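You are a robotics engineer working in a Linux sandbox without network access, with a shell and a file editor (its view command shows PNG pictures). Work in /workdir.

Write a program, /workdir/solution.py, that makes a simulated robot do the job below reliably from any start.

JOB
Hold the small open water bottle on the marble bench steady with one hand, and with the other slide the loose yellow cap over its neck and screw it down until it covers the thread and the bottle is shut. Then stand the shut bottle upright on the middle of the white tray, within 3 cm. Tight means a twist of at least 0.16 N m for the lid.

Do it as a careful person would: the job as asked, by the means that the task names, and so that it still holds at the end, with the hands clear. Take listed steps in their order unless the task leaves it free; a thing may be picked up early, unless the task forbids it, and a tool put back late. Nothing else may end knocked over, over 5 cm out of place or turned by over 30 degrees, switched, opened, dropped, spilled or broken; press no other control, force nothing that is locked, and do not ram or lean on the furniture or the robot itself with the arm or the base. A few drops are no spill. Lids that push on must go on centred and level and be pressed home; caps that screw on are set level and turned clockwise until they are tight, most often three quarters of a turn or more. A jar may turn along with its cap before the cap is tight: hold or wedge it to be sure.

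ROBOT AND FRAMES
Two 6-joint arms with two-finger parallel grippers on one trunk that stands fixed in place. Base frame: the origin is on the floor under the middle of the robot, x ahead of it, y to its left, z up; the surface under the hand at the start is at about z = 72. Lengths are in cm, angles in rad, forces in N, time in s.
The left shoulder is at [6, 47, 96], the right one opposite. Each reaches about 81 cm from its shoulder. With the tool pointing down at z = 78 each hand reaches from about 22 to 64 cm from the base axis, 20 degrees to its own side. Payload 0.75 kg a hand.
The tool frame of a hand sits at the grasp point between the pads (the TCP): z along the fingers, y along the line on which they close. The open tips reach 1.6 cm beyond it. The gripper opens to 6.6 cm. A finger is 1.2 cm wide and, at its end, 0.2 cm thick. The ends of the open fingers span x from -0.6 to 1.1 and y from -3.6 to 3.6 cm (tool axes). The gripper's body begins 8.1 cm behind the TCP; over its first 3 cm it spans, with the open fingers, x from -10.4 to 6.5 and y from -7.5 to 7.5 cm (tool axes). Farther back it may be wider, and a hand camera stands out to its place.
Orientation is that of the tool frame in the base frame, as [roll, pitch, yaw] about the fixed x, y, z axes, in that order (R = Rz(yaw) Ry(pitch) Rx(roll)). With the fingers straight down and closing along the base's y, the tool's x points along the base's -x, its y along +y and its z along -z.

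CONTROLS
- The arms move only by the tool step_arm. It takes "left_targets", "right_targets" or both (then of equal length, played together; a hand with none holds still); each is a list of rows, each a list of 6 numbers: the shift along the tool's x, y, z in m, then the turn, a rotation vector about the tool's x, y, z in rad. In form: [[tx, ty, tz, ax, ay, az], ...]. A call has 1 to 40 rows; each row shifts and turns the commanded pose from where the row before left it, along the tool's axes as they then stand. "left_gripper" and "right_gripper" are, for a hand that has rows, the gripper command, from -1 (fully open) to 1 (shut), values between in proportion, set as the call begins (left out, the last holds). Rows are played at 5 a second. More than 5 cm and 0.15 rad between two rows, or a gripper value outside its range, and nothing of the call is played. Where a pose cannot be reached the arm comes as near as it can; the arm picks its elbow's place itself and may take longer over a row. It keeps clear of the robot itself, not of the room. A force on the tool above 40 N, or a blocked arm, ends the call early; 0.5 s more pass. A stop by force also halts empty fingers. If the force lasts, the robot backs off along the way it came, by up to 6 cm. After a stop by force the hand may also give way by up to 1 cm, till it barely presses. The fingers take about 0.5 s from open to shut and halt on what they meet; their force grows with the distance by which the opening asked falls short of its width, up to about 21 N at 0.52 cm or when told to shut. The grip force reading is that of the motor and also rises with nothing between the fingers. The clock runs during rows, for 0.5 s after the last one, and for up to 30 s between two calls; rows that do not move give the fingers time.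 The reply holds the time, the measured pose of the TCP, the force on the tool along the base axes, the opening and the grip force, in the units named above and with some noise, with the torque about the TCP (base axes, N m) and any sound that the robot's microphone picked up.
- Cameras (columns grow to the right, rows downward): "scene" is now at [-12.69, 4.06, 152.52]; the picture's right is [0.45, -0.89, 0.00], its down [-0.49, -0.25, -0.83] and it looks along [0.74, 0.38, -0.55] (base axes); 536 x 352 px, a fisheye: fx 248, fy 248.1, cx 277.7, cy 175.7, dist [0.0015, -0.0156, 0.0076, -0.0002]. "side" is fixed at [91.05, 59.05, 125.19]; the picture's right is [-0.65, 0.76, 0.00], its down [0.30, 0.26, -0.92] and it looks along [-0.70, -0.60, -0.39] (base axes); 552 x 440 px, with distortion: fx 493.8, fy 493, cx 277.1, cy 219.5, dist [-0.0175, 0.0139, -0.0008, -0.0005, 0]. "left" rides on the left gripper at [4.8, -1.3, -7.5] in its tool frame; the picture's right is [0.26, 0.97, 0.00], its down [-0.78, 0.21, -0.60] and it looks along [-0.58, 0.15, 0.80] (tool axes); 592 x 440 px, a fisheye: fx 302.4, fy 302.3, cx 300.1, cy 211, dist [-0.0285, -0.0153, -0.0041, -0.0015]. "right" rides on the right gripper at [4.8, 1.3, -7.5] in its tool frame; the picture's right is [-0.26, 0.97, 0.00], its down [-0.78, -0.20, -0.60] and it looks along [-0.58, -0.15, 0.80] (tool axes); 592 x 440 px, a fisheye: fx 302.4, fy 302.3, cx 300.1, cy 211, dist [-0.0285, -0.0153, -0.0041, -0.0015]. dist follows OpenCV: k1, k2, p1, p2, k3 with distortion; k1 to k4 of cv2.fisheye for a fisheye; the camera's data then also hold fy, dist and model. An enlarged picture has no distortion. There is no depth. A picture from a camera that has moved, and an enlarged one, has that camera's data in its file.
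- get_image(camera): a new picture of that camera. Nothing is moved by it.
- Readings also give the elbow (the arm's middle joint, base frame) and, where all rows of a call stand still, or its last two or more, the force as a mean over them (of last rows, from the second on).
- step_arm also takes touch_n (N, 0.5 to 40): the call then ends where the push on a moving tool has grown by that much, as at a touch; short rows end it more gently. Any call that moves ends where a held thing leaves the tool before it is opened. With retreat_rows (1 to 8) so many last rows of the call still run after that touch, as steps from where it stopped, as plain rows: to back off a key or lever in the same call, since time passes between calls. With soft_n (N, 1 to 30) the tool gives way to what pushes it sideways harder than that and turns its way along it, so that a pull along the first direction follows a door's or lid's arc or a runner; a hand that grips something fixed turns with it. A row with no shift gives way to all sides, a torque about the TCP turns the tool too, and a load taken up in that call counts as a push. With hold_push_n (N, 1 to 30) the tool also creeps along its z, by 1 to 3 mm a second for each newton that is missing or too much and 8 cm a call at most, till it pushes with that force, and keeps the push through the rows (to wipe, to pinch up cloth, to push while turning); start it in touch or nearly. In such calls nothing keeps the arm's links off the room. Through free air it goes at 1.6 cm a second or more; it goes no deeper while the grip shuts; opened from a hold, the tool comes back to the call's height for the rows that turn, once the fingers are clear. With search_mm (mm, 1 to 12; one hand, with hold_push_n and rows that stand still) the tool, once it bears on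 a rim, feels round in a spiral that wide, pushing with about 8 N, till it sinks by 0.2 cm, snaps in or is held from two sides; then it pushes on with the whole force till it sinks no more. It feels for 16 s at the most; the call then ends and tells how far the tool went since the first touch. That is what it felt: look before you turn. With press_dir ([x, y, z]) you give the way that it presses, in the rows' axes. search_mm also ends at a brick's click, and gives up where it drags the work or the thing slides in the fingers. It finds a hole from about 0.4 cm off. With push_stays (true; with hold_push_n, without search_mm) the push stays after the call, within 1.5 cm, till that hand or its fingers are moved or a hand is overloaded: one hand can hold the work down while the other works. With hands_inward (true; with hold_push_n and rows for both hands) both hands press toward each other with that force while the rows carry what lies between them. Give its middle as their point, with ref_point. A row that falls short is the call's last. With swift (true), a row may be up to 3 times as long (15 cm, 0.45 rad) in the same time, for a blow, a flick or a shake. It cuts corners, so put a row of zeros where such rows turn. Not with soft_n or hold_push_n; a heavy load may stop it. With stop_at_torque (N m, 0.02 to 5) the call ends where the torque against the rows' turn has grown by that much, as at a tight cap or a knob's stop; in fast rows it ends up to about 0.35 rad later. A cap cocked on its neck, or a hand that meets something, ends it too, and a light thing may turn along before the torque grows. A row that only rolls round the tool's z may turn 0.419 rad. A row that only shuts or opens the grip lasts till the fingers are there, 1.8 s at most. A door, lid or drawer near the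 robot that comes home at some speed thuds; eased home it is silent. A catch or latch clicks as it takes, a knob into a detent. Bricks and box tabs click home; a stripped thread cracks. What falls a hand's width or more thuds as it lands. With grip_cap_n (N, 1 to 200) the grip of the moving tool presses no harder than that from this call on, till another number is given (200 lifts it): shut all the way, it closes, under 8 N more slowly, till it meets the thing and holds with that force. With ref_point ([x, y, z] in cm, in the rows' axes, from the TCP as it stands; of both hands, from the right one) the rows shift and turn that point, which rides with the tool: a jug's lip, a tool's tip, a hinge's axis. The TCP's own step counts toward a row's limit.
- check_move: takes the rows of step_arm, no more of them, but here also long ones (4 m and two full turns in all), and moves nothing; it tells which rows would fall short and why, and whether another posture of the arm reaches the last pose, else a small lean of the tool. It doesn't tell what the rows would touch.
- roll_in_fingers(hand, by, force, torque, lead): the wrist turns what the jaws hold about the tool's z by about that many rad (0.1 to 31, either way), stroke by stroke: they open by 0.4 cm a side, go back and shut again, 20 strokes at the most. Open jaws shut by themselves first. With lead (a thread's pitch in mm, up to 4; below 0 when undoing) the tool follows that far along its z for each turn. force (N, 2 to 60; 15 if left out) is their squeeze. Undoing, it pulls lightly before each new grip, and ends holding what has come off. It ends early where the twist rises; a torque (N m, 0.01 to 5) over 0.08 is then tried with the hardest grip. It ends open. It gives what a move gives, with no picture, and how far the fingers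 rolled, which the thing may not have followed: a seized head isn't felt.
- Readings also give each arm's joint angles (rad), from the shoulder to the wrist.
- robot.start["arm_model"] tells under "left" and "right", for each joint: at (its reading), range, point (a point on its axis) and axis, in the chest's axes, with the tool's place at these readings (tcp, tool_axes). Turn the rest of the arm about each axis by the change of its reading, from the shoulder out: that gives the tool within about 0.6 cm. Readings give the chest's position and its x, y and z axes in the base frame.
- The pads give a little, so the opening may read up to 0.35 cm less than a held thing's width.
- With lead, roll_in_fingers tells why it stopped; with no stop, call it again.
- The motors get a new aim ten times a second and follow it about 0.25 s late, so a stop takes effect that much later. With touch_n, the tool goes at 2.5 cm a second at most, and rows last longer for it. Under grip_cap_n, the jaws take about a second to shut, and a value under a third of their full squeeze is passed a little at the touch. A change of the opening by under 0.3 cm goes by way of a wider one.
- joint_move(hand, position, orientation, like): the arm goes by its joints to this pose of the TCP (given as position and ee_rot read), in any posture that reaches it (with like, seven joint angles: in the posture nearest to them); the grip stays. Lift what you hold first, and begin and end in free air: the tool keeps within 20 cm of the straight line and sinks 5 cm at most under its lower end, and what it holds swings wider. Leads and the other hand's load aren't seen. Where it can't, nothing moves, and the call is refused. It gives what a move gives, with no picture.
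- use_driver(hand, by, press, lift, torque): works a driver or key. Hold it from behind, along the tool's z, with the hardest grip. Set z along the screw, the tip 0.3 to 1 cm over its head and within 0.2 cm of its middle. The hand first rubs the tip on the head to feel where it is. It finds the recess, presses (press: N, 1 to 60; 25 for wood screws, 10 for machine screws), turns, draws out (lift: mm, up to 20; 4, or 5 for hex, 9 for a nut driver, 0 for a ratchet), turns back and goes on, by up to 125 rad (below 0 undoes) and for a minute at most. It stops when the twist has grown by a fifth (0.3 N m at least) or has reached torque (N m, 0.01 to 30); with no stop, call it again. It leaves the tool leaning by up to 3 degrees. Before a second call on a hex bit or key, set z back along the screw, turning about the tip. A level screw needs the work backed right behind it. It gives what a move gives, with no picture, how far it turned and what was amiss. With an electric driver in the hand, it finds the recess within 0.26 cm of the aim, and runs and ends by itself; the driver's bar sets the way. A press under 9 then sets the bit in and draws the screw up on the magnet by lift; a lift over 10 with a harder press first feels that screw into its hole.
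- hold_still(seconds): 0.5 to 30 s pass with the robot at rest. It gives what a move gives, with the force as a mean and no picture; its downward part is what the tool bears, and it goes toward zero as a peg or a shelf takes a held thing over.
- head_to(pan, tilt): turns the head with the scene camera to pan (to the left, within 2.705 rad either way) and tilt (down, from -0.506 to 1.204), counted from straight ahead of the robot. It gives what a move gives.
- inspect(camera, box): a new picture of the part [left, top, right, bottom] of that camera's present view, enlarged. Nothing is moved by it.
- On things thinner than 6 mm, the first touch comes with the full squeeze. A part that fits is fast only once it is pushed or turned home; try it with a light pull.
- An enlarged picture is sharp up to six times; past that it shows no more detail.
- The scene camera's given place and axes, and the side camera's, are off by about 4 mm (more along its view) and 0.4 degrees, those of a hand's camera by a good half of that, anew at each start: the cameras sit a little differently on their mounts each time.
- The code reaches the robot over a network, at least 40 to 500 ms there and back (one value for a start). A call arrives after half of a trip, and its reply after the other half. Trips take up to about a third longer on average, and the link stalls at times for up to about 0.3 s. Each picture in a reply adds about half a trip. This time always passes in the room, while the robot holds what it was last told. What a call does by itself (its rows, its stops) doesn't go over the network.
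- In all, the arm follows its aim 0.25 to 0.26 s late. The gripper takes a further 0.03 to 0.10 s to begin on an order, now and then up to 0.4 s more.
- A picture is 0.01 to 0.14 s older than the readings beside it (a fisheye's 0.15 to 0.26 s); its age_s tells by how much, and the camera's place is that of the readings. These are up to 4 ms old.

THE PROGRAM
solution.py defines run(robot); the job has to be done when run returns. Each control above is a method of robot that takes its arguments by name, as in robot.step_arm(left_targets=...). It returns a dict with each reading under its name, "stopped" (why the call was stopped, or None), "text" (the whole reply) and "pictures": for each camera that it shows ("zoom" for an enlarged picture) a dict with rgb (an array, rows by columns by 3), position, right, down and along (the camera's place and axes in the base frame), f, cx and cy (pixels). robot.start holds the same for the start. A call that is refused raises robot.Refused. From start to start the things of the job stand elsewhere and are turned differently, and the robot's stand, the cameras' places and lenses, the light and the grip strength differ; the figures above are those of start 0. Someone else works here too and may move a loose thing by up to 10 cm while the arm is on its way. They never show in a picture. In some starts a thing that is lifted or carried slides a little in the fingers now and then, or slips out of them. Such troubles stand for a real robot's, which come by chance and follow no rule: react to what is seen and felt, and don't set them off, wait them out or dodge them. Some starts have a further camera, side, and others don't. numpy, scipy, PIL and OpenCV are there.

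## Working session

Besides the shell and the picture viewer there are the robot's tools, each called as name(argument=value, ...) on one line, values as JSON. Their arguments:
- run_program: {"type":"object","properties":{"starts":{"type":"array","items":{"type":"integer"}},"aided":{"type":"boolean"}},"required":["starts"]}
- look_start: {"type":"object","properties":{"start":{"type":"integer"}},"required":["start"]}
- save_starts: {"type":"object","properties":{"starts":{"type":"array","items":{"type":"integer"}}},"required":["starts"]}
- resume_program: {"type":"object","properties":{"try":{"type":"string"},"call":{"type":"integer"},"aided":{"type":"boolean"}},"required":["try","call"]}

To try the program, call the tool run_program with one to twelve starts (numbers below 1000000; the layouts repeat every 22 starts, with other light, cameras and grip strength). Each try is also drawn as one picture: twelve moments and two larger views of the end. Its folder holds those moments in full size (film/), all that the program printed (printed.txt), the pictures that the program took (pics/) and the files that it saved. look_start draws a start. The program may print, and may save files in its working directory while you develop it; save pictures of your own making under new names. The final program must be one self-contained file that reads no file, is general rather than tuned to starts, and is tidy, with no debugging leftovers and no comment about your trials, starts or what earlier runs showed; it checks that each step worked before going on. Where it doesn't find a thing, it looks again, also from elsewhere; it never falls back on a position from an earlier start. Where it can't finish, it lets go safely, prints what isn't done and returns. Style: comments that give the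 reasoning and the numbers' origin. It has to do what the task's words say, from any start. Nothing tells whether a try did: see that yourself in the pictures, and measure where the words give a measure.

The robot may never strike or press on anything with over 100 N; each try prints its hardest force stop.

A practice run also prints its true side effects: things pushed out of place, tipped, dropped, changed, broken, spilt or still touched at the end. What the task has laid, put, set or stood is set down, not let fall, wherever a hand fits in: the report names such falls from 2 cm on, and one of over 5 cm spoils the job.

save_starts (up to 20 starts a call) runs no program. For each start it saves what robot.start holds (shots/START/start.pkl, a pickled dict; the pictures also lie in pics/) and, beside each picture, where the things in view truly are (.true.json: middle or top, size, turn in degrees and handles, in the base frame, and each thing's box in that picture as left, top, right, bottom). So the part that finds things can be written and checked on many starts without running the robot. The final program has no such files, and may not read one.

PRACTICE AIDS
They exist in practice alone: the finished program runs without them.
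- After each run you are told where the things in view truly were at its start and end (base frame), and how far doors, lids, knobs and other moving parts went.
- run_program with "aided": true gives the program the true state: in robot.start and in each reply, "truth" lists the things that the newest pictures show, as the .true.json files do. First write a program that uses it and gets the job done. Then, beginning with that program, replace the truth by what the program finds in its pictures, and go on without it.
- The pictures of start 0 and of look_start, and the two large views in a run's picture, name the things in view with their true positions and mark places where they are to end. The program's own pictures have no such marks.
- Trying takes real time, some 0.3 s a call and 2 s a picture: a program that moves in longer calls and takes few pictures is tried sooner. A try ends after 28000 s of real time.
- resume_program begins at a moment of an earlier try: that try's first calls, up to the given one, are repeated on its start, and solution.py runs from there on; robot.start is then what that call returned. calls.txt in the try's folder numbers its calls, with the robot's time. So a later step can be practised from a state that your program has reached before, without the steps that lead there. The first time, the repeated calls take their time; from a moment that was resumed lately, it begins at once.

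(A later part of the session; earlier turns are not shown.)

View /tmp/m.png

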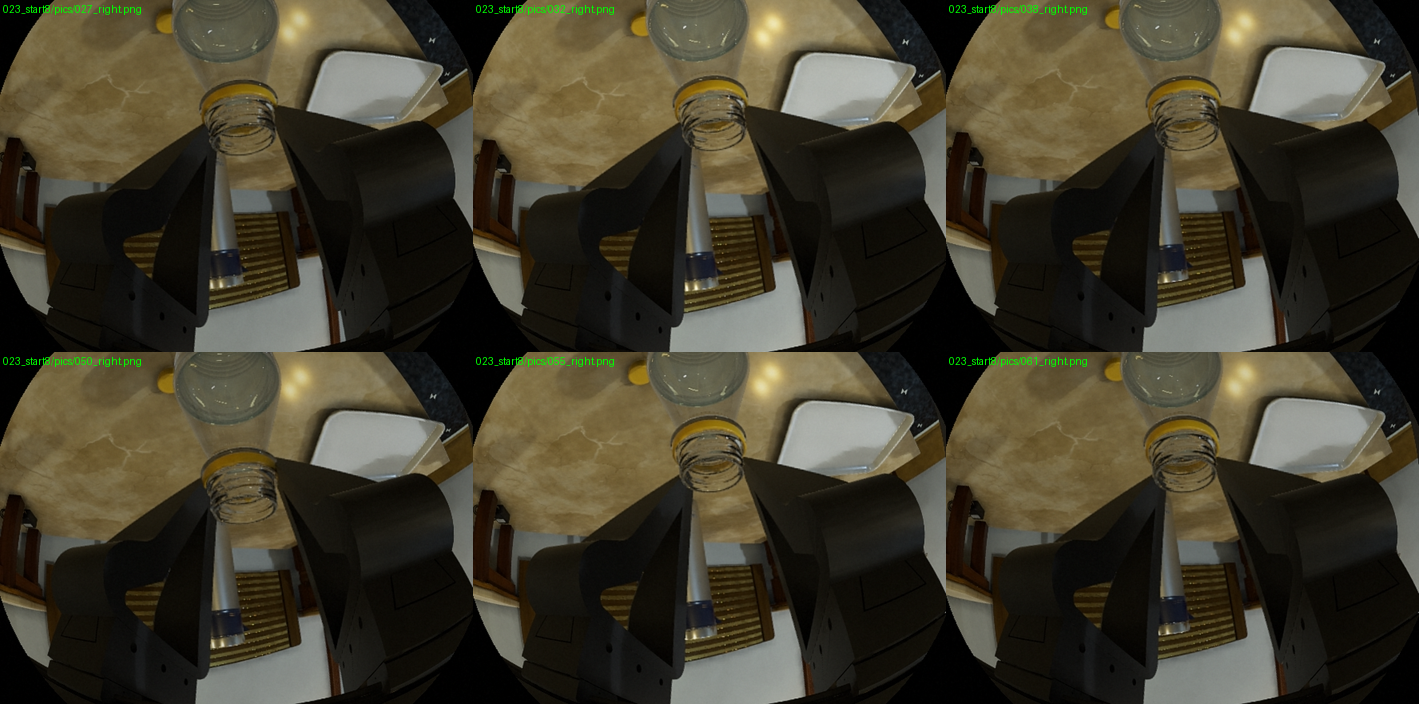

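```bash
cd /workdir; ls; ls dev; wc -l dev/p*.py dev/dbg.py; cat dev/p4_job.py
```

```text
dev
mont.py
pics
runs
shots
show.sh
solution.py
start0
tools_list.py
base.py
bk.py
cam.py
dbg.py
e1.py
e10.py
e11.py
e12.py
e2.py
e3.py
e4.py
e5.py
e6.py
e7.py
e8.py
e9.py
kin.py
lib.py
mk.sh
mklib.sh
p1_vision.py
p2_marble.py
p3_arm.py
p4_job.py
p4_old.py
reg.py
res.py
t1.py
t2.py
t3.py
t4.py
t5.py
t6.py
t7.py
  317 dev/p1_vision.py
   75 dev/p2_marble.py
  215 dev/p3_arm.py
  445 dev/p4_job.py
  303 dev/p4_old.py
   51 dev/dbg.py
 1406 total


# ---------------------------------------------------------------- the job

PARK = {"left": np.array([22.0, 42.0, 110.0]), "right": np.array([28.0, -42.0, 110.0])}
TRAY_FLOOR = BENCH + 0.4
HAND = 20.0                # wrist to TCP
BODY_GRIP = 12.0           # over the foot: high, to be stiff, but 2 cm under the cone
CAP_GRIP = 1.25            # TCP over the cap's middle; the tips then end just over its rim
OVER_BOTTLE = 97.5         # a TCP height at which a held cap passes 2 cm over the lip
LEAD = (SEATED - HOME) / (1.5 * np.pi)     # cm that it sinks per rad


def flat(v):
    return np.linalg.norm(v[..., :2], axis=-1)


def bearing(v):
    return np.arctan2(v[..., 1], v[..., 0])


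def way(heading):
    return np.stack([np.cos(heading), np.sin(heading), 0 * heading], -1)


def at(place, z):
    return np.array([place[0], place[1], z])


class Job:
    def __init__(self, robot):
        self.rig = Rig(robot)
        self.left, self.right = self.rig.left, self.rig.right
        self.floor = BENCH         # what the bottle stands on
        self.shut = self.cap_in_hand = False
        self.marble = self.wide = self.ring = self.cap = self.tray = None

    # ---- looking

    def survey(self):
        for arm in (self.right, self.left):
            self.park(arm)
        self.rig.call("head_to", pan=0, tilt=0.85)
        self.wide = self.rig.picture("scene")
        halves = [self.from_head([45, y, BENCH], 90) for y in (25, -25)]
        self.marble = Marble(halves)
        self.tray = find_tray(halves[0]) or find_tray(self.wide)
        if self.tray is None:
            raise Trouble("the tray is not to be seen")
        self.find_bottle()
        if not self.shut:
            self.cap = find_cap(halves[1])
            if self.cap is None:
                self.search_cap()
        print("survey ring", self.ring, "cap", self.cap, "tray", self.tray, truth(self.rig))  #DBG

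    def from_head(self, point, half):
        return self.rig.enlarged("scene", self.wide, point, half)

    def find_bottle(self):
        guesses = bottle_guesses(self.wide)
        if self.ring is not None:      # the label doesn't stand out against the white tray
            guesses.insert(0, at(self.ring, BENCH))
        for guess in guesses:
            view = self.from_head(guess + 13 * UP, 40)
            self.floor = TRAY_FLOOR if tray_distance(guess, self.tray) == 0 else BENCH
            ring = find_ring(view, self.floor)
            if ring is not None:
                self.ring = ring
                return
        raise Trouble("the bottle is not to be seen")

    def search_cap(self):
        for x, y in ((36, -28), (44, -22), (30, -12), (36, -42)):
            self.right.travel(np.array([x, y, 101.0]), pointing_down(0))
            self.cap = find_cap(self.right.look(self.marble))
            if self.cap is not None:
                return
        raise Trouble("the cap is not to be seen")

    def check_bottle(self):
        ring = find_ring(self.from_head(self.ring - 7 * UP, 40), self.floor)
        print("  check", ring, truth(self.rig))  #DBG
        if ring is None or flat(ring - self.ring) > 1.0:
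            raise Trouble("the bottle is not where it was")
        return ring

    # ---- moving about

    def park(self, arm):
        place, axes = arm.pose()
        if axes[2, 2] > -0.4:
            arm.move(at(place, 106))
            arm.swing(PARK[arm.name], pointing_down(0), arm.rest)
            return
        if place[2] < OVER_BOTTLE - 0.5:
            arm.move(at(place, OVER_BOTTLE + 1), pace=1.5)
        joints = arm.joints()
        if abs(joints[5] - joints[0]) > 1.2:
            arm.roll(joints[0] - joints[5], spin=0.3)
        if np.linalg.norm(place - PARK[arm.name]) > 2:
            arm.move(PARK[arm.name], pointing_down(0))

    def side_heading(self, place):
        """From the left shoulder, but turned right as far as keeps the hand off the platform."""
        room = np.minimum((place[..., 0] - 26) / HAND, (place[..., 0] - 29) / 11)
        return np.minimum(bearing(place - self.left.shoulder), -np.arccos(np.clip(room, -0.2, 1)))

    def stretch(self, places):
        """By how many cm the left arm is too short to lift the bottle at these places."""
        return flat(places - HAND * way(self.side_heading(places)) - self.left.shoulder) - 47.5

    def unfit(self, places):
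        """By how many cm a place for the bottle fails its worst demand; below 0 it is good."""
        reach = [self.stretch(places), flat(places - self.right.shoulder) - 52.5, 29 - places[..., 0]]
        room = [4.5 - tray_distance(places, self.tray)]
        if not self.shut:
            left_hand = places - 13 * way(self.side_heading(places))
            room += [12.5 - flat(places - self.cap), 18 - flat(left_hand - self.cap)]
        room = np.max(room, 0)
        return np.max([*reach, room, 10 * room], 0)

    def lift(self, arm, z):
        place, axes = arm.pose()
        for _ in range(6):
            arm.move(at(place, z), axes, pace=0.6)
            show(arm, "lift", at(place, z))  #DBG
            if arm.pose()[0][2] > z - 0.3:
                return
        raise Trouble("the bottle does not come up")

    def set_down(self, arm, z):
        """Lowers what the hand holds till the hand sinks no more, or is 0.4 cm below z."""
        place, axes = arm.pose()
        height = place[2]
        for _ in range(6):
            arm.move(at(place, z - 0.5), axes, pace=0.4)
            show(arm, "lower", at(place, z))  #DBG
            before, height = height, arm.pose()[0][2]
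            if height < z - 0.4 or before - height < 0.06:
                break
        arm.grip(OPEN, rows=4)
        show(arm, "released", at(place, z))  #DBG

    def check_hold(self, arm, width):
        if abs(arm.width() - width) > 0.4:
            raise Trouble("the bottle has slipped from the fingers")

    def carry(self, arm, place, axes, z, width):
        self.check_hold(arm, width)
        for _ in range(3):
            arrived = arm.move(at(place, z), axes, pace=1.0, spin=0.05)
            show(arm, "carried", at(place, z))  #DBG
            self.check_hold(arm, width)
            if arrived:
                return
        raise Trouble("the hand with the bottle was stopped on its way")

    def let_go(self):
        if self.cap_in_hand and self.right.width() > 1.0:
            self.lay_cap(self.cap)
        self.cap_in_hand = False
        for arm in (self.right, self.left):
            if arm.width() < SPAN - 0.15:
                arm.grip(OPEN)

    # ---- the steps

    def make_room(self):
        """Brings bottle and cap to where both hands can work on them."""
        places = np.mgrid[24:52:0.5, -28:12:0.5, 0:1].reshape(3, -1).T + self.ring[2] * UP
        spot = places[(np.maximum(self.unfit(places), -3) + 0.01 * flat(places - self.ring)).argmin()]
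        print("spot", spot, self.unfit(spot))  #DBG
        if self.unfit(spot) > 0 and not self.shut and flat(self.cap - self.ring) > 12 and self.cap[1] > -22:
            self.pick_cap()
            free = np.array([[x, -30.0, self.cap[2]] for x in (28, 38, 48)])
            self.lay_cap(free[flat(free - self.ring).argmax()])
        else:
            self.shift_bottle(spot)

    def shift_bottle(self, spot):
        """The right hand carries the bottle by its neck, just clear of what lies in the way."""
        right = self.right
        dip = np.interp(flat(self.ring - right.shoulder), [62, 72], [1.0, 0.6])
        axes = pointing_out(bearing(self.ring - right.shoulder), dip)
        neck = self.ring + 0.9 * UP
        right.travel(neck - 11 * axes[:, 2], axes)
        right.look(self.marble)
        self.check_bottle()
        for back in (5, 0):
            right.travel(neck - back * axes[:, 2], axes, pace=1.5)
            self.ring, seen = fit_ring(right.look(self.marble), self.ring, (0.4, 0.4, 0.1))
            print("  ring by hand", self.ring, seen)  #DBG
            if seen < 0.5:
                raise Trouble("the bottle is not where it was")
            neck = self.ring + 0.9 * UP
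        right.settle(neck, axes, 0.25, 3)
        width = right.grip(SHUT, rows=4)
        show(right, "neck", neck)  #DBG
        if not 2.0 < width < 3.3:
            raise Trouble("the neck is not between the fingers")
        path = np.linspace(self.ring, spot, 30)
        clear = tray_distance(path, self.tray).min() > BODY_R + 1
        clear &= self.shut or flat(path - self.cap).min() > BODY_R + CAP_R + 1
        stood = right.pose()[0][2]
        high = stood + (1.2 if clear else TRAY_RIM + 1.0)
        try:
            self.lift(right, high)
            self.carry(right, spot, pointing_out(bearing(spot - right.shoulder), dip), high, width)
        finally:
            self.ring = at(right.pose()[0], self.ring[2])
            if right.width() > 1.0:
                self.set_down(right, stood + BENCH - self.floor)
        place, axes = right.pose()
        right.travel(place - 8 * axes[:, 2], pace=1.5)

    def reach_bottle(self):
        """The left hand comes level round the neck, where it has 2 cm to spare on each side."""
        left = self.left
        heading = self.side_heading(self.ring)
        level, ahead = pointing_out(heading), way(heading)
        standoff = self.ring - 13 * ahead
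        wrist = standoff - HAND * ahead - left.shoulder
        left.swing(at(standoff, 104), pointing_out(heading, 0.5), [-bearing(wrist), 0.2, 2.2, 0, -0.8, 0])
        self.check_bottle()
        for height, dip in ((3, 0.5), (7, 0.8)):
            left.travel(standoff + height * UP, pointing_out(heading, dip))
            if left.look(self.marble).located:
                break
        else:
            raise Trouble("the left hand cannot tell where it is")
        for back in (7, 3, 0):
            self.check_bottle()
            left.travel(self.ring - UP - back * ahead, level, pace=1.5)
            self.home_on_neck()

    def home_on_neck(self):
        """The level hand sees no marble, so the neck tells it where it is."""
        seen = find_neck(self.left.look(), self.ring, self.shut)
        if seen is None:
            raise Trouble("the left hand does not see the neck")
        self.left.shift = self.left.shift + self.ring - seen

    def hold_bottle(self):
        """The fingers, only 0.2 cm wider than the body, slide down over it from the neck."""
        left = self.left
        level = pointing_out(self.side_heading(self.ring))
        left.settle(self.ring - 2.5 * UP, level, 0.15, 3)
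        self.home_on_neck()
        body = at(self.ring, self.floor + BODY_GRIP)
        left.settle(body + 4 * UP, level, 0.15, 2)
        left.travel(body, level, pace=0.6)
        show(left, "body", body)  #DBG
        width = left.grip(SHUT, rows=4)
        show(left, "held", body)  #DBG
        if not 5.3 < width < 6.3:
            raise Trouble("the bottle is not between the fingers")
        self.ring = self.check_bottle()

    def over_cap(self, place):
        """Near the bottle the hand turns its narrow side to it."""
        toward = bearing(self.ring - place)
        return pointing_down(toward - np.pi / 2 * np.sign(toward) if flat(self.ring - place) < 17 else 0)

    def pick_cap(self):
        right, axes = self.right, self.over_cap(self.cap)
        right.travel(at(self.cap, OVER_BOTTLE + 1), axes)
        for height in (88, 79, 75.5):
            right.travel(at(self.cap, height), axes, pace=2.0)
            cap = find_cap(right.look(self.marble))
            print("  cap", cap)  #DBG
            if cap is None or flat(cap - self.cap) > 2.0:
                raise Trouble("the cap is not where it was")
            self.cap = cap
        goal = self.cap + CAP_GRIP * UP
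        right.settle(goal + 0.6 * UP, axes, 0.15, 2)
        right.settle(goal, axes, 0.12, 3)
        show(right, "at cap", goal)  #DBG
        width = right.grip(SHUT, rows=4)
        show(right, "cap", goal)  #DBG
        if not 2.8 < width < 3.3:
            raise Trouble("the cap is not between the fingers")
        self.cap_in_hand = True
        right.travel(at(goal, OVER_BOTTLE), axes, pace=2.0)

    def lay_cap(self, place):
        right, axes = self.right, self.over_cap(place)
        right.move(at(right.pose()[0], OVER_BOTTLE), pace=1.0)
        right.move(at(place, OVER_BOTTLE), axes)
        right.move(place + 4 * UP, axes, pace=2.0)
        right.look(self.marble)
        for over in (0.8, 0.2):
            right.move(place + (CAP_GRIP + over) * UP, axes, pace=0.5)
        right.grip(OPEN)
        self.cap_in_hand = False

    def sight(self):
        """The held cap's middle and axis, and the band's middle, from the right camera."""
        right = self.right
        if right.width() < 2.5:
            raise Trouble("the cap has slipped from the fingers")
        zoom = self.rig.enlarged("right", right.look(), self.ring + 2 * UP, 110)
        place, axes = right.pose()
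        cap, axis, cap_seen = fit_cap(zoom, place + CAP_GRIP * axes[:, 2], -axes[:, 2], (0.3, 0.3, 0.3, 0.05))
        ring, ring_seen = fit_ring(zoom, at(self.ring, self.floor + RING_UP), (0.5, 0.5, 0.15))
        print("  sight cap", cap, np.degrees(axis[:2]), round(cap_seen, 2), "ring", ring, round(ring_seen, 2), "off", cap - ring, "in tool", (cap - place) @ axes)  #DBG
        if min(cap_seen, ring_seen) < 0.5:
            raise Trouble("cap and neck are not to be made out")
        if flat(axis) > 0.08:
            raise Trouble("the cap sits askew in the fingers")
        self.ring = ring
        return cap

    def seat_cap(self):
        """Cap and neck are seen in one picture, so the camera's own error cancels."""
        right, axes = self.right, pointing_down(0)
        right.travel(at(self.ring, OVER_BOTTLE), axes, pace=2.0)
        right.look(self.marble)
        gap = 1.0
        for _ in range(20):
            miss = self.sight()
            miss = self.ring + ON_LIP * UP - miss
            if flat(miss) > 0.08 or miss[2] < -0.55:
                right.move(right.pose()[0] + miss + gap * UP, axes, pace=0.5)
                gap = 0.35
                show(right, "align")  #DBG
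                continue
            checkpoint(self, "aligned")  #DBG
            seat = right.pose()[0] + miss - (ON_LIP - SEATED) * UP
            for _ in range(2):
                right.move(seat - 0.15 * UP, axes, pace=0.2)
                show(right, "seat", seat)  #DBG
                if right.pose()[0][2] < seat[2] + 0.15:
                    return
            right.move(seat + 1.2 * UP, axes, pace=0.5)
        raise Trouble("the cap does not slide over the neck")

    def regrip(self, joint, z):
        """Leaves the cap on the neck, turns the wrist to this angle and grips again."""
        right = self.right
        right.grip(opening(5.0))
        place = at(right.pose()[0], z)
        right.roll(joint - right.joints()[5], spin=0.4)
        right.settle(place, right.pose()[1], 0.15, 2)
        width = right.grip(SHUT, rows=4)
        show(right, "regrip", place)  #DBG
        if not 2.7 < width < 3.3:
            raise Trouble("the cap is not between the fingers")

    def screw_cap(self):
        right = self.right
        turned, free, firm_from = 0.0, [], None
        while turned < 13:
            before = right.joints()[5]
            if before > 2.65:
                self.regrip(-2.6, self.ring[2] + max(SEATED - turned * LEAD, HOME) + CAP_GRIP)
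                continue
            twist = right.reading("wrist_torque")[2] - min(np.median(free or [0.1]), 0.15)
            if turned < 3.5:
                angle, spin = min(2.9 - before, 3.6 - turned, 1.2), 0.12
            else:
                angle, spin = (0.25, 0.085) if twist < 0.1 else (0.06, 0.03)
            right.roll(angle, angle * LEAD, spin, stop_at_torque=0.3)
            turned += right.joints()[5] - before
            torque = right.reading("wrist_torque")[2]
            show(right, f"turned {turned:.2f} L {self.left.reading('wrist_torque')[2]}")  #DBG
            if turned < 3.7:
                free.append(torque)
            twist = torque - min(np.median(free or [0.1]), 0.15)
            firm_from = None if twist < 0.18 else firm_from or turned
            if twist > 0.33 or (firm_from and turned - firm_from > 0.4):
                break
        else:
            raise Trouble("the cap does not catch")
        print("TIGHT after", round(turned, 2), "twist", twist)  #DBG
        self.shut, self.cap_in_hand = True, False
        right.grip(OPEN)
        self.park(right)

    def stand_on_tray(self):
        """The left hand carries the bottle by the neck, with the cap's rim resting on its fingers."""
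        left = self.left
        level = pointing_out(self.side_heading(self.ring))
        left.grip(OPEN)
        left.travel(at(left.pose()[0], self.ring[2] - 1), level, pace=1.0)
        self.home_on_neck()
        neck = self.ring - 0.15 * UP
        left.settle(neck, level, 0.15, 3)
        width = left.grip(SHUT, rows=4)
        show(left, "under cap", neck)  #DBG
        if not 2.3 < width < 3.5:
            raise Trouble("the neck is not between the fingers")
        over_foot = left.pose()[0][2] - self.floor
        high = BENCH + TRAY_RIM + 1.3 + over_foot
        try:
            self.lift(left, high)
            for _ in range(3):
                middle = self.tray[0]
                self.carry(left, middle, pointing_out(self.side_heading(middle)), high, width)
                tray = find_tray(self.from_head([45, 25, BENCH], 90))
                place = left.pose()[0]
                cap = find_cap(self.from_head(place, 20), place[2] + HOME + 0.15)
                print("tray now", tray, "cap", None if cap is None else cap - place)  #DBG
                self.tray = tray or self.tray
                if cap is not None:
                    left.shift = left.shift + at(cap - place, 0)
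                if flat(self.tray[0] - left.pose()[0]) < 0.8:
                    break
        finally:
            place = left.pose()[0]
            self.floor = TRAY_FLOOR if tray_distance(place, self.tray) == 0 else BENCH
            self.ring = at(place, self.floor + RING_UP)
            if left.width() > 1.0:
                self.set_down(left, self.floor + over_foot)

    def run(self):
        shifts = 0
        for _ in range(10):
            try:
                self.survey()
                if self.shut and flat(self.ring - self.tray[0]) < 1.8:
                    print("DONE")  #DBG
                    return
                if shifts < 3 and (self.stretch if self.shut else self.unfit)(self.ring) > 1.0:
                    self.make_room()
                    shifts += 1
                    continue
                self.reach_bottle()
                if not self.shut:
                    self.hold_bottle()
                    self.pick_cap()
                    self.seat_cap()
                    checkpoint(self, 'seated')  #DBG
                    self.screw_cap()
                    checkpoint(self, 'screwed')  #DBG
                self.stand_on_tray()
            except (Trouble, self.rig.robot.Refused) as trouble:
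                print("TROUBLE:", trouble, truth(self.rig))  #DBG
                self.let_go()
        print("NOT DONE")


def run(robot):
    robot = Proxy(robot, robot.start)  #DBG
    Job(robot).run()
```

```bash
cd /workdir; cat dev/p3_arm.py; cat dev/dbg.py; cat dev/mk.sh; cat show.sh
```

```text
# ---------------------------------------------------------------- arms

FREE = [0, 1, 3, 4, 5, 6]    # the readings list seven joints, of which the third is fixed
# Friction holds each joint this far (rad) behind its command, whichever way it last went.
PLAY = np.array([2.5, 18.0, 7.0, 2.0, 3.0, 3.0]) / 1000
OPEN, SHUT = -1.0, 1.0


def pointing_down(heading):
    """Tool axes with the fingers straight down and the camera looking along the heading."""
    return turn_of(heading * UP) @ np.diag([-1.0, 1.0, -1.0])


def pointing_out(heading, dip=0.0):
    """Tool axes with the fingers along the heading, closing level, the camera below."""
    return turn_of(heading * UP) @ turn_of([0, dip - np.pi / 2, 0]) @ pointing_down(0)


def opening(width):
    return 1 - 2 * width / SPAN


class Arm:
    """One arm, moved in true coordinates.

    It keeps three things: the pose last commanded (rows count from there), where each joint
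    stands in its friction band, and how far the true hand lies from the pose that is read.
    """

    def __init__(self, rig, name):
        self.rig, self.name = rig, name
        model, chest = rig.robot.start["arm_model"][name], rig.robot.start["chest position"]
        self.rest = np.array(model["at"])[FREE]
        self.limits = np.array(model["range"])[FREE].T
        self.points = np.array(model["point"])[FREE] + chest
        self.hinges = unit(np.array(model["axis"])[FREE])
        self.rest_place = np.array(model["tcp"]) + chest
        self.rest_axes = Rotation.from_matrix(np.array(model["tool_axes"]).T).as_matrix()
        self.shoulder = self.points[1]
        self.shift, self.twist = np.zeros(3), np.eye(3)
        self.mount = find_tips(View(rig.state["pictures"][name]), *self.read_pose())
        self.forget_command()

    def reading(self, what):
        return np.array(self.rig.state[f"{self.name}_{what}"])

    def read_pose(self):
        return self.reading("position"), Rotation.from_euler("xyz", self.reading("ee_rot")).as_matrix()

    def pose(self):
        place, axes = self.read_pose()
        return place + self.shift, self.twist @ axes

    def width(self):
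        return float(self.reading("grip_width"))

    def forward(self, joints):
        """The tool's place and axes at these joint angles, and the Jacobian."""
        turn, offset, hinges, points = np.eye(3), np.zeros(3), [], []
        for hinge, point, angle in zip(self.hinges, self.points, joints - self.rest):
            hinges.append(turn @ hinge)
            points.append(turn @ point + offset)
            step = turn_of(hinge * angle)
            offset, turn = offset + turn @ (point - step @ point), turn @ step
        place = turn @ self.rest_place + offset
        jacobian = np.c_[np.cross(hinges, place - np.array(points)), hinges].T
        return place, turn @ self.rest_axes, jacobian

    def inverse(self, place, axes, joints):
        """The joint angles near the given ones that reach a pose, or None."""
        weight = np.array([1, 1, 1, 30, 30, 30])     # 1 rad counts as 30 cm
        for _ in range(50):
            at, turned, jacobian = self.forward(joints)
            miss = weight * np.r_[place - at, vector_of(axes @ turned.T)]
            if np.linalg.norm(miss) < 2e-3:
                return joints
            jacobian = weight[:, None] * jacobian
            step = np.linalg.solve(jacobian.T @ jacobian + 0.05 * np.eye(6), jacobian.T @ miss)
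            joints = np.clip(joints + step * min(1, 0.3 / np.abs(step).max()), *self.limits)
        return None

    def joints(self):
        """From the tool's pose where that works, since it is read more finely than the joints."""
        coarse = self.reading("joint angles")[FREE]
        fine = self.inverse(*self.read_pose(), coarse)
        return coarse if fine is None else fine

    def forget_command(self):
        self.command, self.play = self.joints(), np.zeros(6)

    def plan(self, place, axes, pace, spin):
        """Joint commands along the straight way to a true pose, each led by its friction."""
        start_place, start_axes = self.read_pose()
        shift, turn = place - self.shift - start_place, vector_of(self.twist.T @ axes @ start_axes.T)
        count = int(np.clip(np.ceil(max(np.linalg.norm(shift) / pace, np.linalg.norm(turn) / spin)), 1, 38))
        joints = turned_at = self.joints()
        base, play, commands = self.command - self.play - joints, self.play, []
        for part in np.arange(1, count + 1) / count:
            joints = self.inverse(start_place + part * shift, turn_of(part * turn) @ start_axes, joints)
            if joints is None:
                raise Trouble(f"the {self.name} hand cannot reach {np.round(place)}")
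            moves = np.abs(joints - turned_at) > 0.0007
            play = np.where(moves, PLAY * np.sign(joints - turned_at), play)
            turned_at = np.where(moves, joints, turned_at)
            commands.append(base + joints + play)
        return commands

    def rows(self, commands):
        poses = [self.forward(joints)[:2] for joints in [self.command, *commands]]
        return [[*map(float, (p1 - p0) @ a0 / 100), *map(float, vector_of(a0.T @ a1))]
                for (p0, a0), (p1, a1) in zip(poses, poses[1:])]

    def send(self, commands, grip=None, **options):
        """Plays joint commands. True if they ran to their end."""
        before = self.joints()
        options[f"{self.name}_targets"] = self.rows(commands) + [[0.0] * 6]
        if grip is not None:
            options[f"{self.name}_gripper"] = grip
        reply = self.rig.call("step_arm", **options)
        if reply["stopped"] or "out of reach" in reply["text"]:
            extra(reply)  #DBG
            self.forget_command()
            return False
        self.play = np.clip(self.play + commands[-1] - self.command - (self.joints() - before), -PLAY, PLAY)
        self.command = commands[-1]
        return True

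    def move(self, place, axes=None, pace=2.5, spin=0.1, **options):
        """Straight to a true pose, at so many cm and rad a row."""
        axes = self.pose()[1] if axes is None else axes
        return self.send(self.plan(place, axes, pace, spin), **options)

    def travel(self, place, axes=None, **options):
        """A move through what should be free air."""
        if not self.move(place, axes, **options):
            raise Trouble(f"the {self.name} hand was stopped on its way")

    def settle(self, place, axes, within=0.06, tries=5):
        """Repeats a move till the readings show the hand there."""
        for _ in range(tries):
            at, turned = self.pose()
            if np.linalg.norm(place - at) < within and np.linalg.norm(vector_of(axes @ turned.T)) < 0.01:
                break
            self.move(place, axes, pace=1.0)

    def roll(self, angle, sink=0.0, spin=0.14, **options):
        """Turns the last joint alone, so about the fingers' true axis, while sinking so many cm."""
        down = np.linalg.solve(self.forward(self.command)[2], np.r_[-sink * UP, 0, 0, 0])
        count = int(np.ceil(abs(angle) / spin))
        return self.send([self.command + part * (down + angle * np.eye(6)[5])
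                          for part in np.arange(1, count + 1) / count], **options)

    def grip(self, value, rows=3, **options):
        self.send([self.command] * rows, grip=value, **options)
        return self.width()

    def swing(self, place, axes, like):
        """By the joints to a true pose; for changes of posture, in free air."""
        place, axes = place - self.shift, self.twist.T @ axes
        joints = self.inverse(place, axes, np.array(like, float))
        if joints is None:
            raise Trouble(f"the {self.name} hand cannot reach {np.round(place)}")
        before = self.joints()
        self.rig.call("joint_move", hand=self.name, position=place.tolist(),
                      orientation=Rotation.from_matrix(axes).as_euler("xyz").tolist(),
                      like=np.insert(joints, 2, 0).tolist())
        self.command, self.play = joints, PLAY * np.sign(joints - before)

    def look(self, marble=None):
        """A picture from the hand camera at its true pose; the marble, if given, renews that."""
        view = self.rig.picture(self.name)
        tool, tool_axes = self.read_pose()
        read_place, read_axes = view.place - tool_axes @ self.mount, view.axes
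        view.place = tool + self.shift + self.twist @ (read_place - tool)
        view.axes = self.twist @ read_axes
        view.located = marble is not None and marble.locate(view)
        if view.located:
            self.twist = view.axes @ read_axes.T
            self.shift = view.place + self.twist @ (tool - read_place) - tool
        if marble is not None: print("  look", self.name, view.located, getattr(marble, "last", None), "shift", self.shift, "twist", np.degrees(vector_of(self.twist)))  #DBG
        return view


class Trouble(Exception):
    """A step cannot be done."""


class Rig:
    """The robot with its latest readings."""

    def __init__(self, robot):
        self.robot, self.state = robot, robot.start
        self.left, self.right = Arm(self, "left"), Arm(self, "right")

    def call(self, tool, **arguments):
        self.state = getattr(self.robot, tool)(**arguments)
        return self.state

    def picture(self, camera):
        reply = self.robot.get_image(camera=camera)
        debug_picture(self, camera, reply)  #DBG
        return View(reply["pictures"][camera])

    def enlarged(self, camera, view, point, half):
        """The part of a view round a point, enlarged, at that view's pose."""
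        size = np.array(view.rgb.shape[1::-1])
        middle = np.clip(np.round(view.pixels(np.array(point, float))), half, size - half)
        box = [int(edge) for edge in (*(middle - half), *(middle + half))]
        reply = self.robot.inspect(camera=camera, box=box)
        debug_picture(self, "zoom", reply)  #DBG
        zoom = View(reply["pictures"]["zoom"])
        zoom.place, zoom.axes = view.place, view.axes
        return zoom


import pickle, os
np.set_printoptions(precision=2, suppress=True, linewidth=200)
def debug_picture(rig, camera, reply):
    if reply.get("truth"): rig.truth = {**getattr(rig, "truth", {}), **{t["name"]: t for t in reply["truth"]}}
def truth(rig):
    T = {**getattr(rig, "truth", {}), **{t["name"]: t for t in rig.state.get("truth", [])}}
    return " ".join(f"{n[:5]} {T[n]['centre']} yaw {T[n]['yaw']} tilt {T[n]['tilt']};" for n in ("still water bottle", "lid") if n in T)
def show(arm, tag="", goal=None):
    p, R = arm.pose()
    print(f"[{arm.rig.state['time']}] {tag} {arm.name} p", p, "z", R[:, 2], *(() if goal is None else ("err", p - goal)), "F", arm.reading("contact_force"), "T", arm.reading("wrist_torque"), "w", arm.width(), arm.reading("gripper_force"), truth(arm.rig))
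def extra(reply):
    print("   >>", reply["stopped"], [l for l in reply["text"].split("\n") if not l.startswith(("left_", "right_", "time", "chest", "head"))])
FITS=[]
def debug_fit(view, model, edges):
    im = cv2.resize(view.rgb.astype(np.uint8), None, fx=2, fy=2)
    for p in edges: cv2.circle(im, tuple(int(round(v*2+.5)) for v in p), 2, (255, 0, 0), -1)
    for p in model: cv2.circle(im, tuple(int(round(v*2+.5)) for v in p), 1, (0, 0, 255), -1)
    FITS.append(im)
    if os.path.basename(os.getcwd()) != "dev": cv2.imwrite(f"fit{len(FITS):02d}.jpg", im[..., ::-1])
class Proxy:
    def __init__(s,robot,start): s.r=robot; s.start=start; s.n=0; s.Refused=robot.Refused
    def __getattr__(s,n):
        f=getattr(s.r,n)
        def g(**k):
            s.n+=1
            return f(**k)
        return g
def checkpoint(job,name):
    robot=job.rig.robot
    print("CHECKPOINT",name,robot.n)
    d={k:v for k,v in job.__dict__.items() if k not in('rig','left','right','marble','wide')}
    w=job.wide.__dict__.copy();w['rgb']=w['rgb'].astype(np.uint8)
    start={k:v for k,v in robot.start.items()}
    pickle.dump(dict(job=d,wide=w,map=job.marble.map.astype(np.float16),start=start,n=robot.n,arms={a.name:{k:v for k,v in a.__dict__.items() if k!='rig'} for a in(job.left,job.right)}),open(f'ck_{name}.pkl','wb'))
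def restore(robot,path):
    S=pickle.load(open(path,'rb'))
    job=Job(Proxy(robot,S['start']));job.rig.robot.n=S['n']
    job.rig.call('hold_still',seconds=0.5)
    for a in(job.left,job.right): a.__dict__.update(S['arms'][a.name])
    m=Marble.__new__(Marble);m.grid=np.stack(np.broadcast_arrays(m.XS[:,None],m.YS,BENCH),-1);m.map=S['map'].astype(np.float32)
    job.__dict__.update(S['job']);job.marble=m
    job.wide=View.__new__(View);job.wide.__dict__.update(S['wide'])
    return job
import builtins
def print(*a):
    line=" ".join(map(str,a))
    if os.path.basename(os.getcwd()) == "dev": return builtins.print(line)
    with open("log.txt","a") as f: f.write(line+"\n")
    if line.startswith(("TROUBLE","NOT DONE","DONE","TIGHT")): builtins.print(line[:90].split(" still")[0])
cd /workdir/dev; cat p1_vision.py p2_marble.py p3_arm.py "$@" dbg.py > ../solution.py
# usage: show.sh run start
cat /workdir/runs/$1_start$2/log.txt | sed 's/still /B/; s/ yaw / /g; s/ tilt / t/g; s/ p \[[^]]*\]\( z[^]]*\] err\)/\1/; s/  */ /g; s/\[ /[/g; s/ \]/]/g; s/ z \[[^]]*\]//' | cut -c1-230
```

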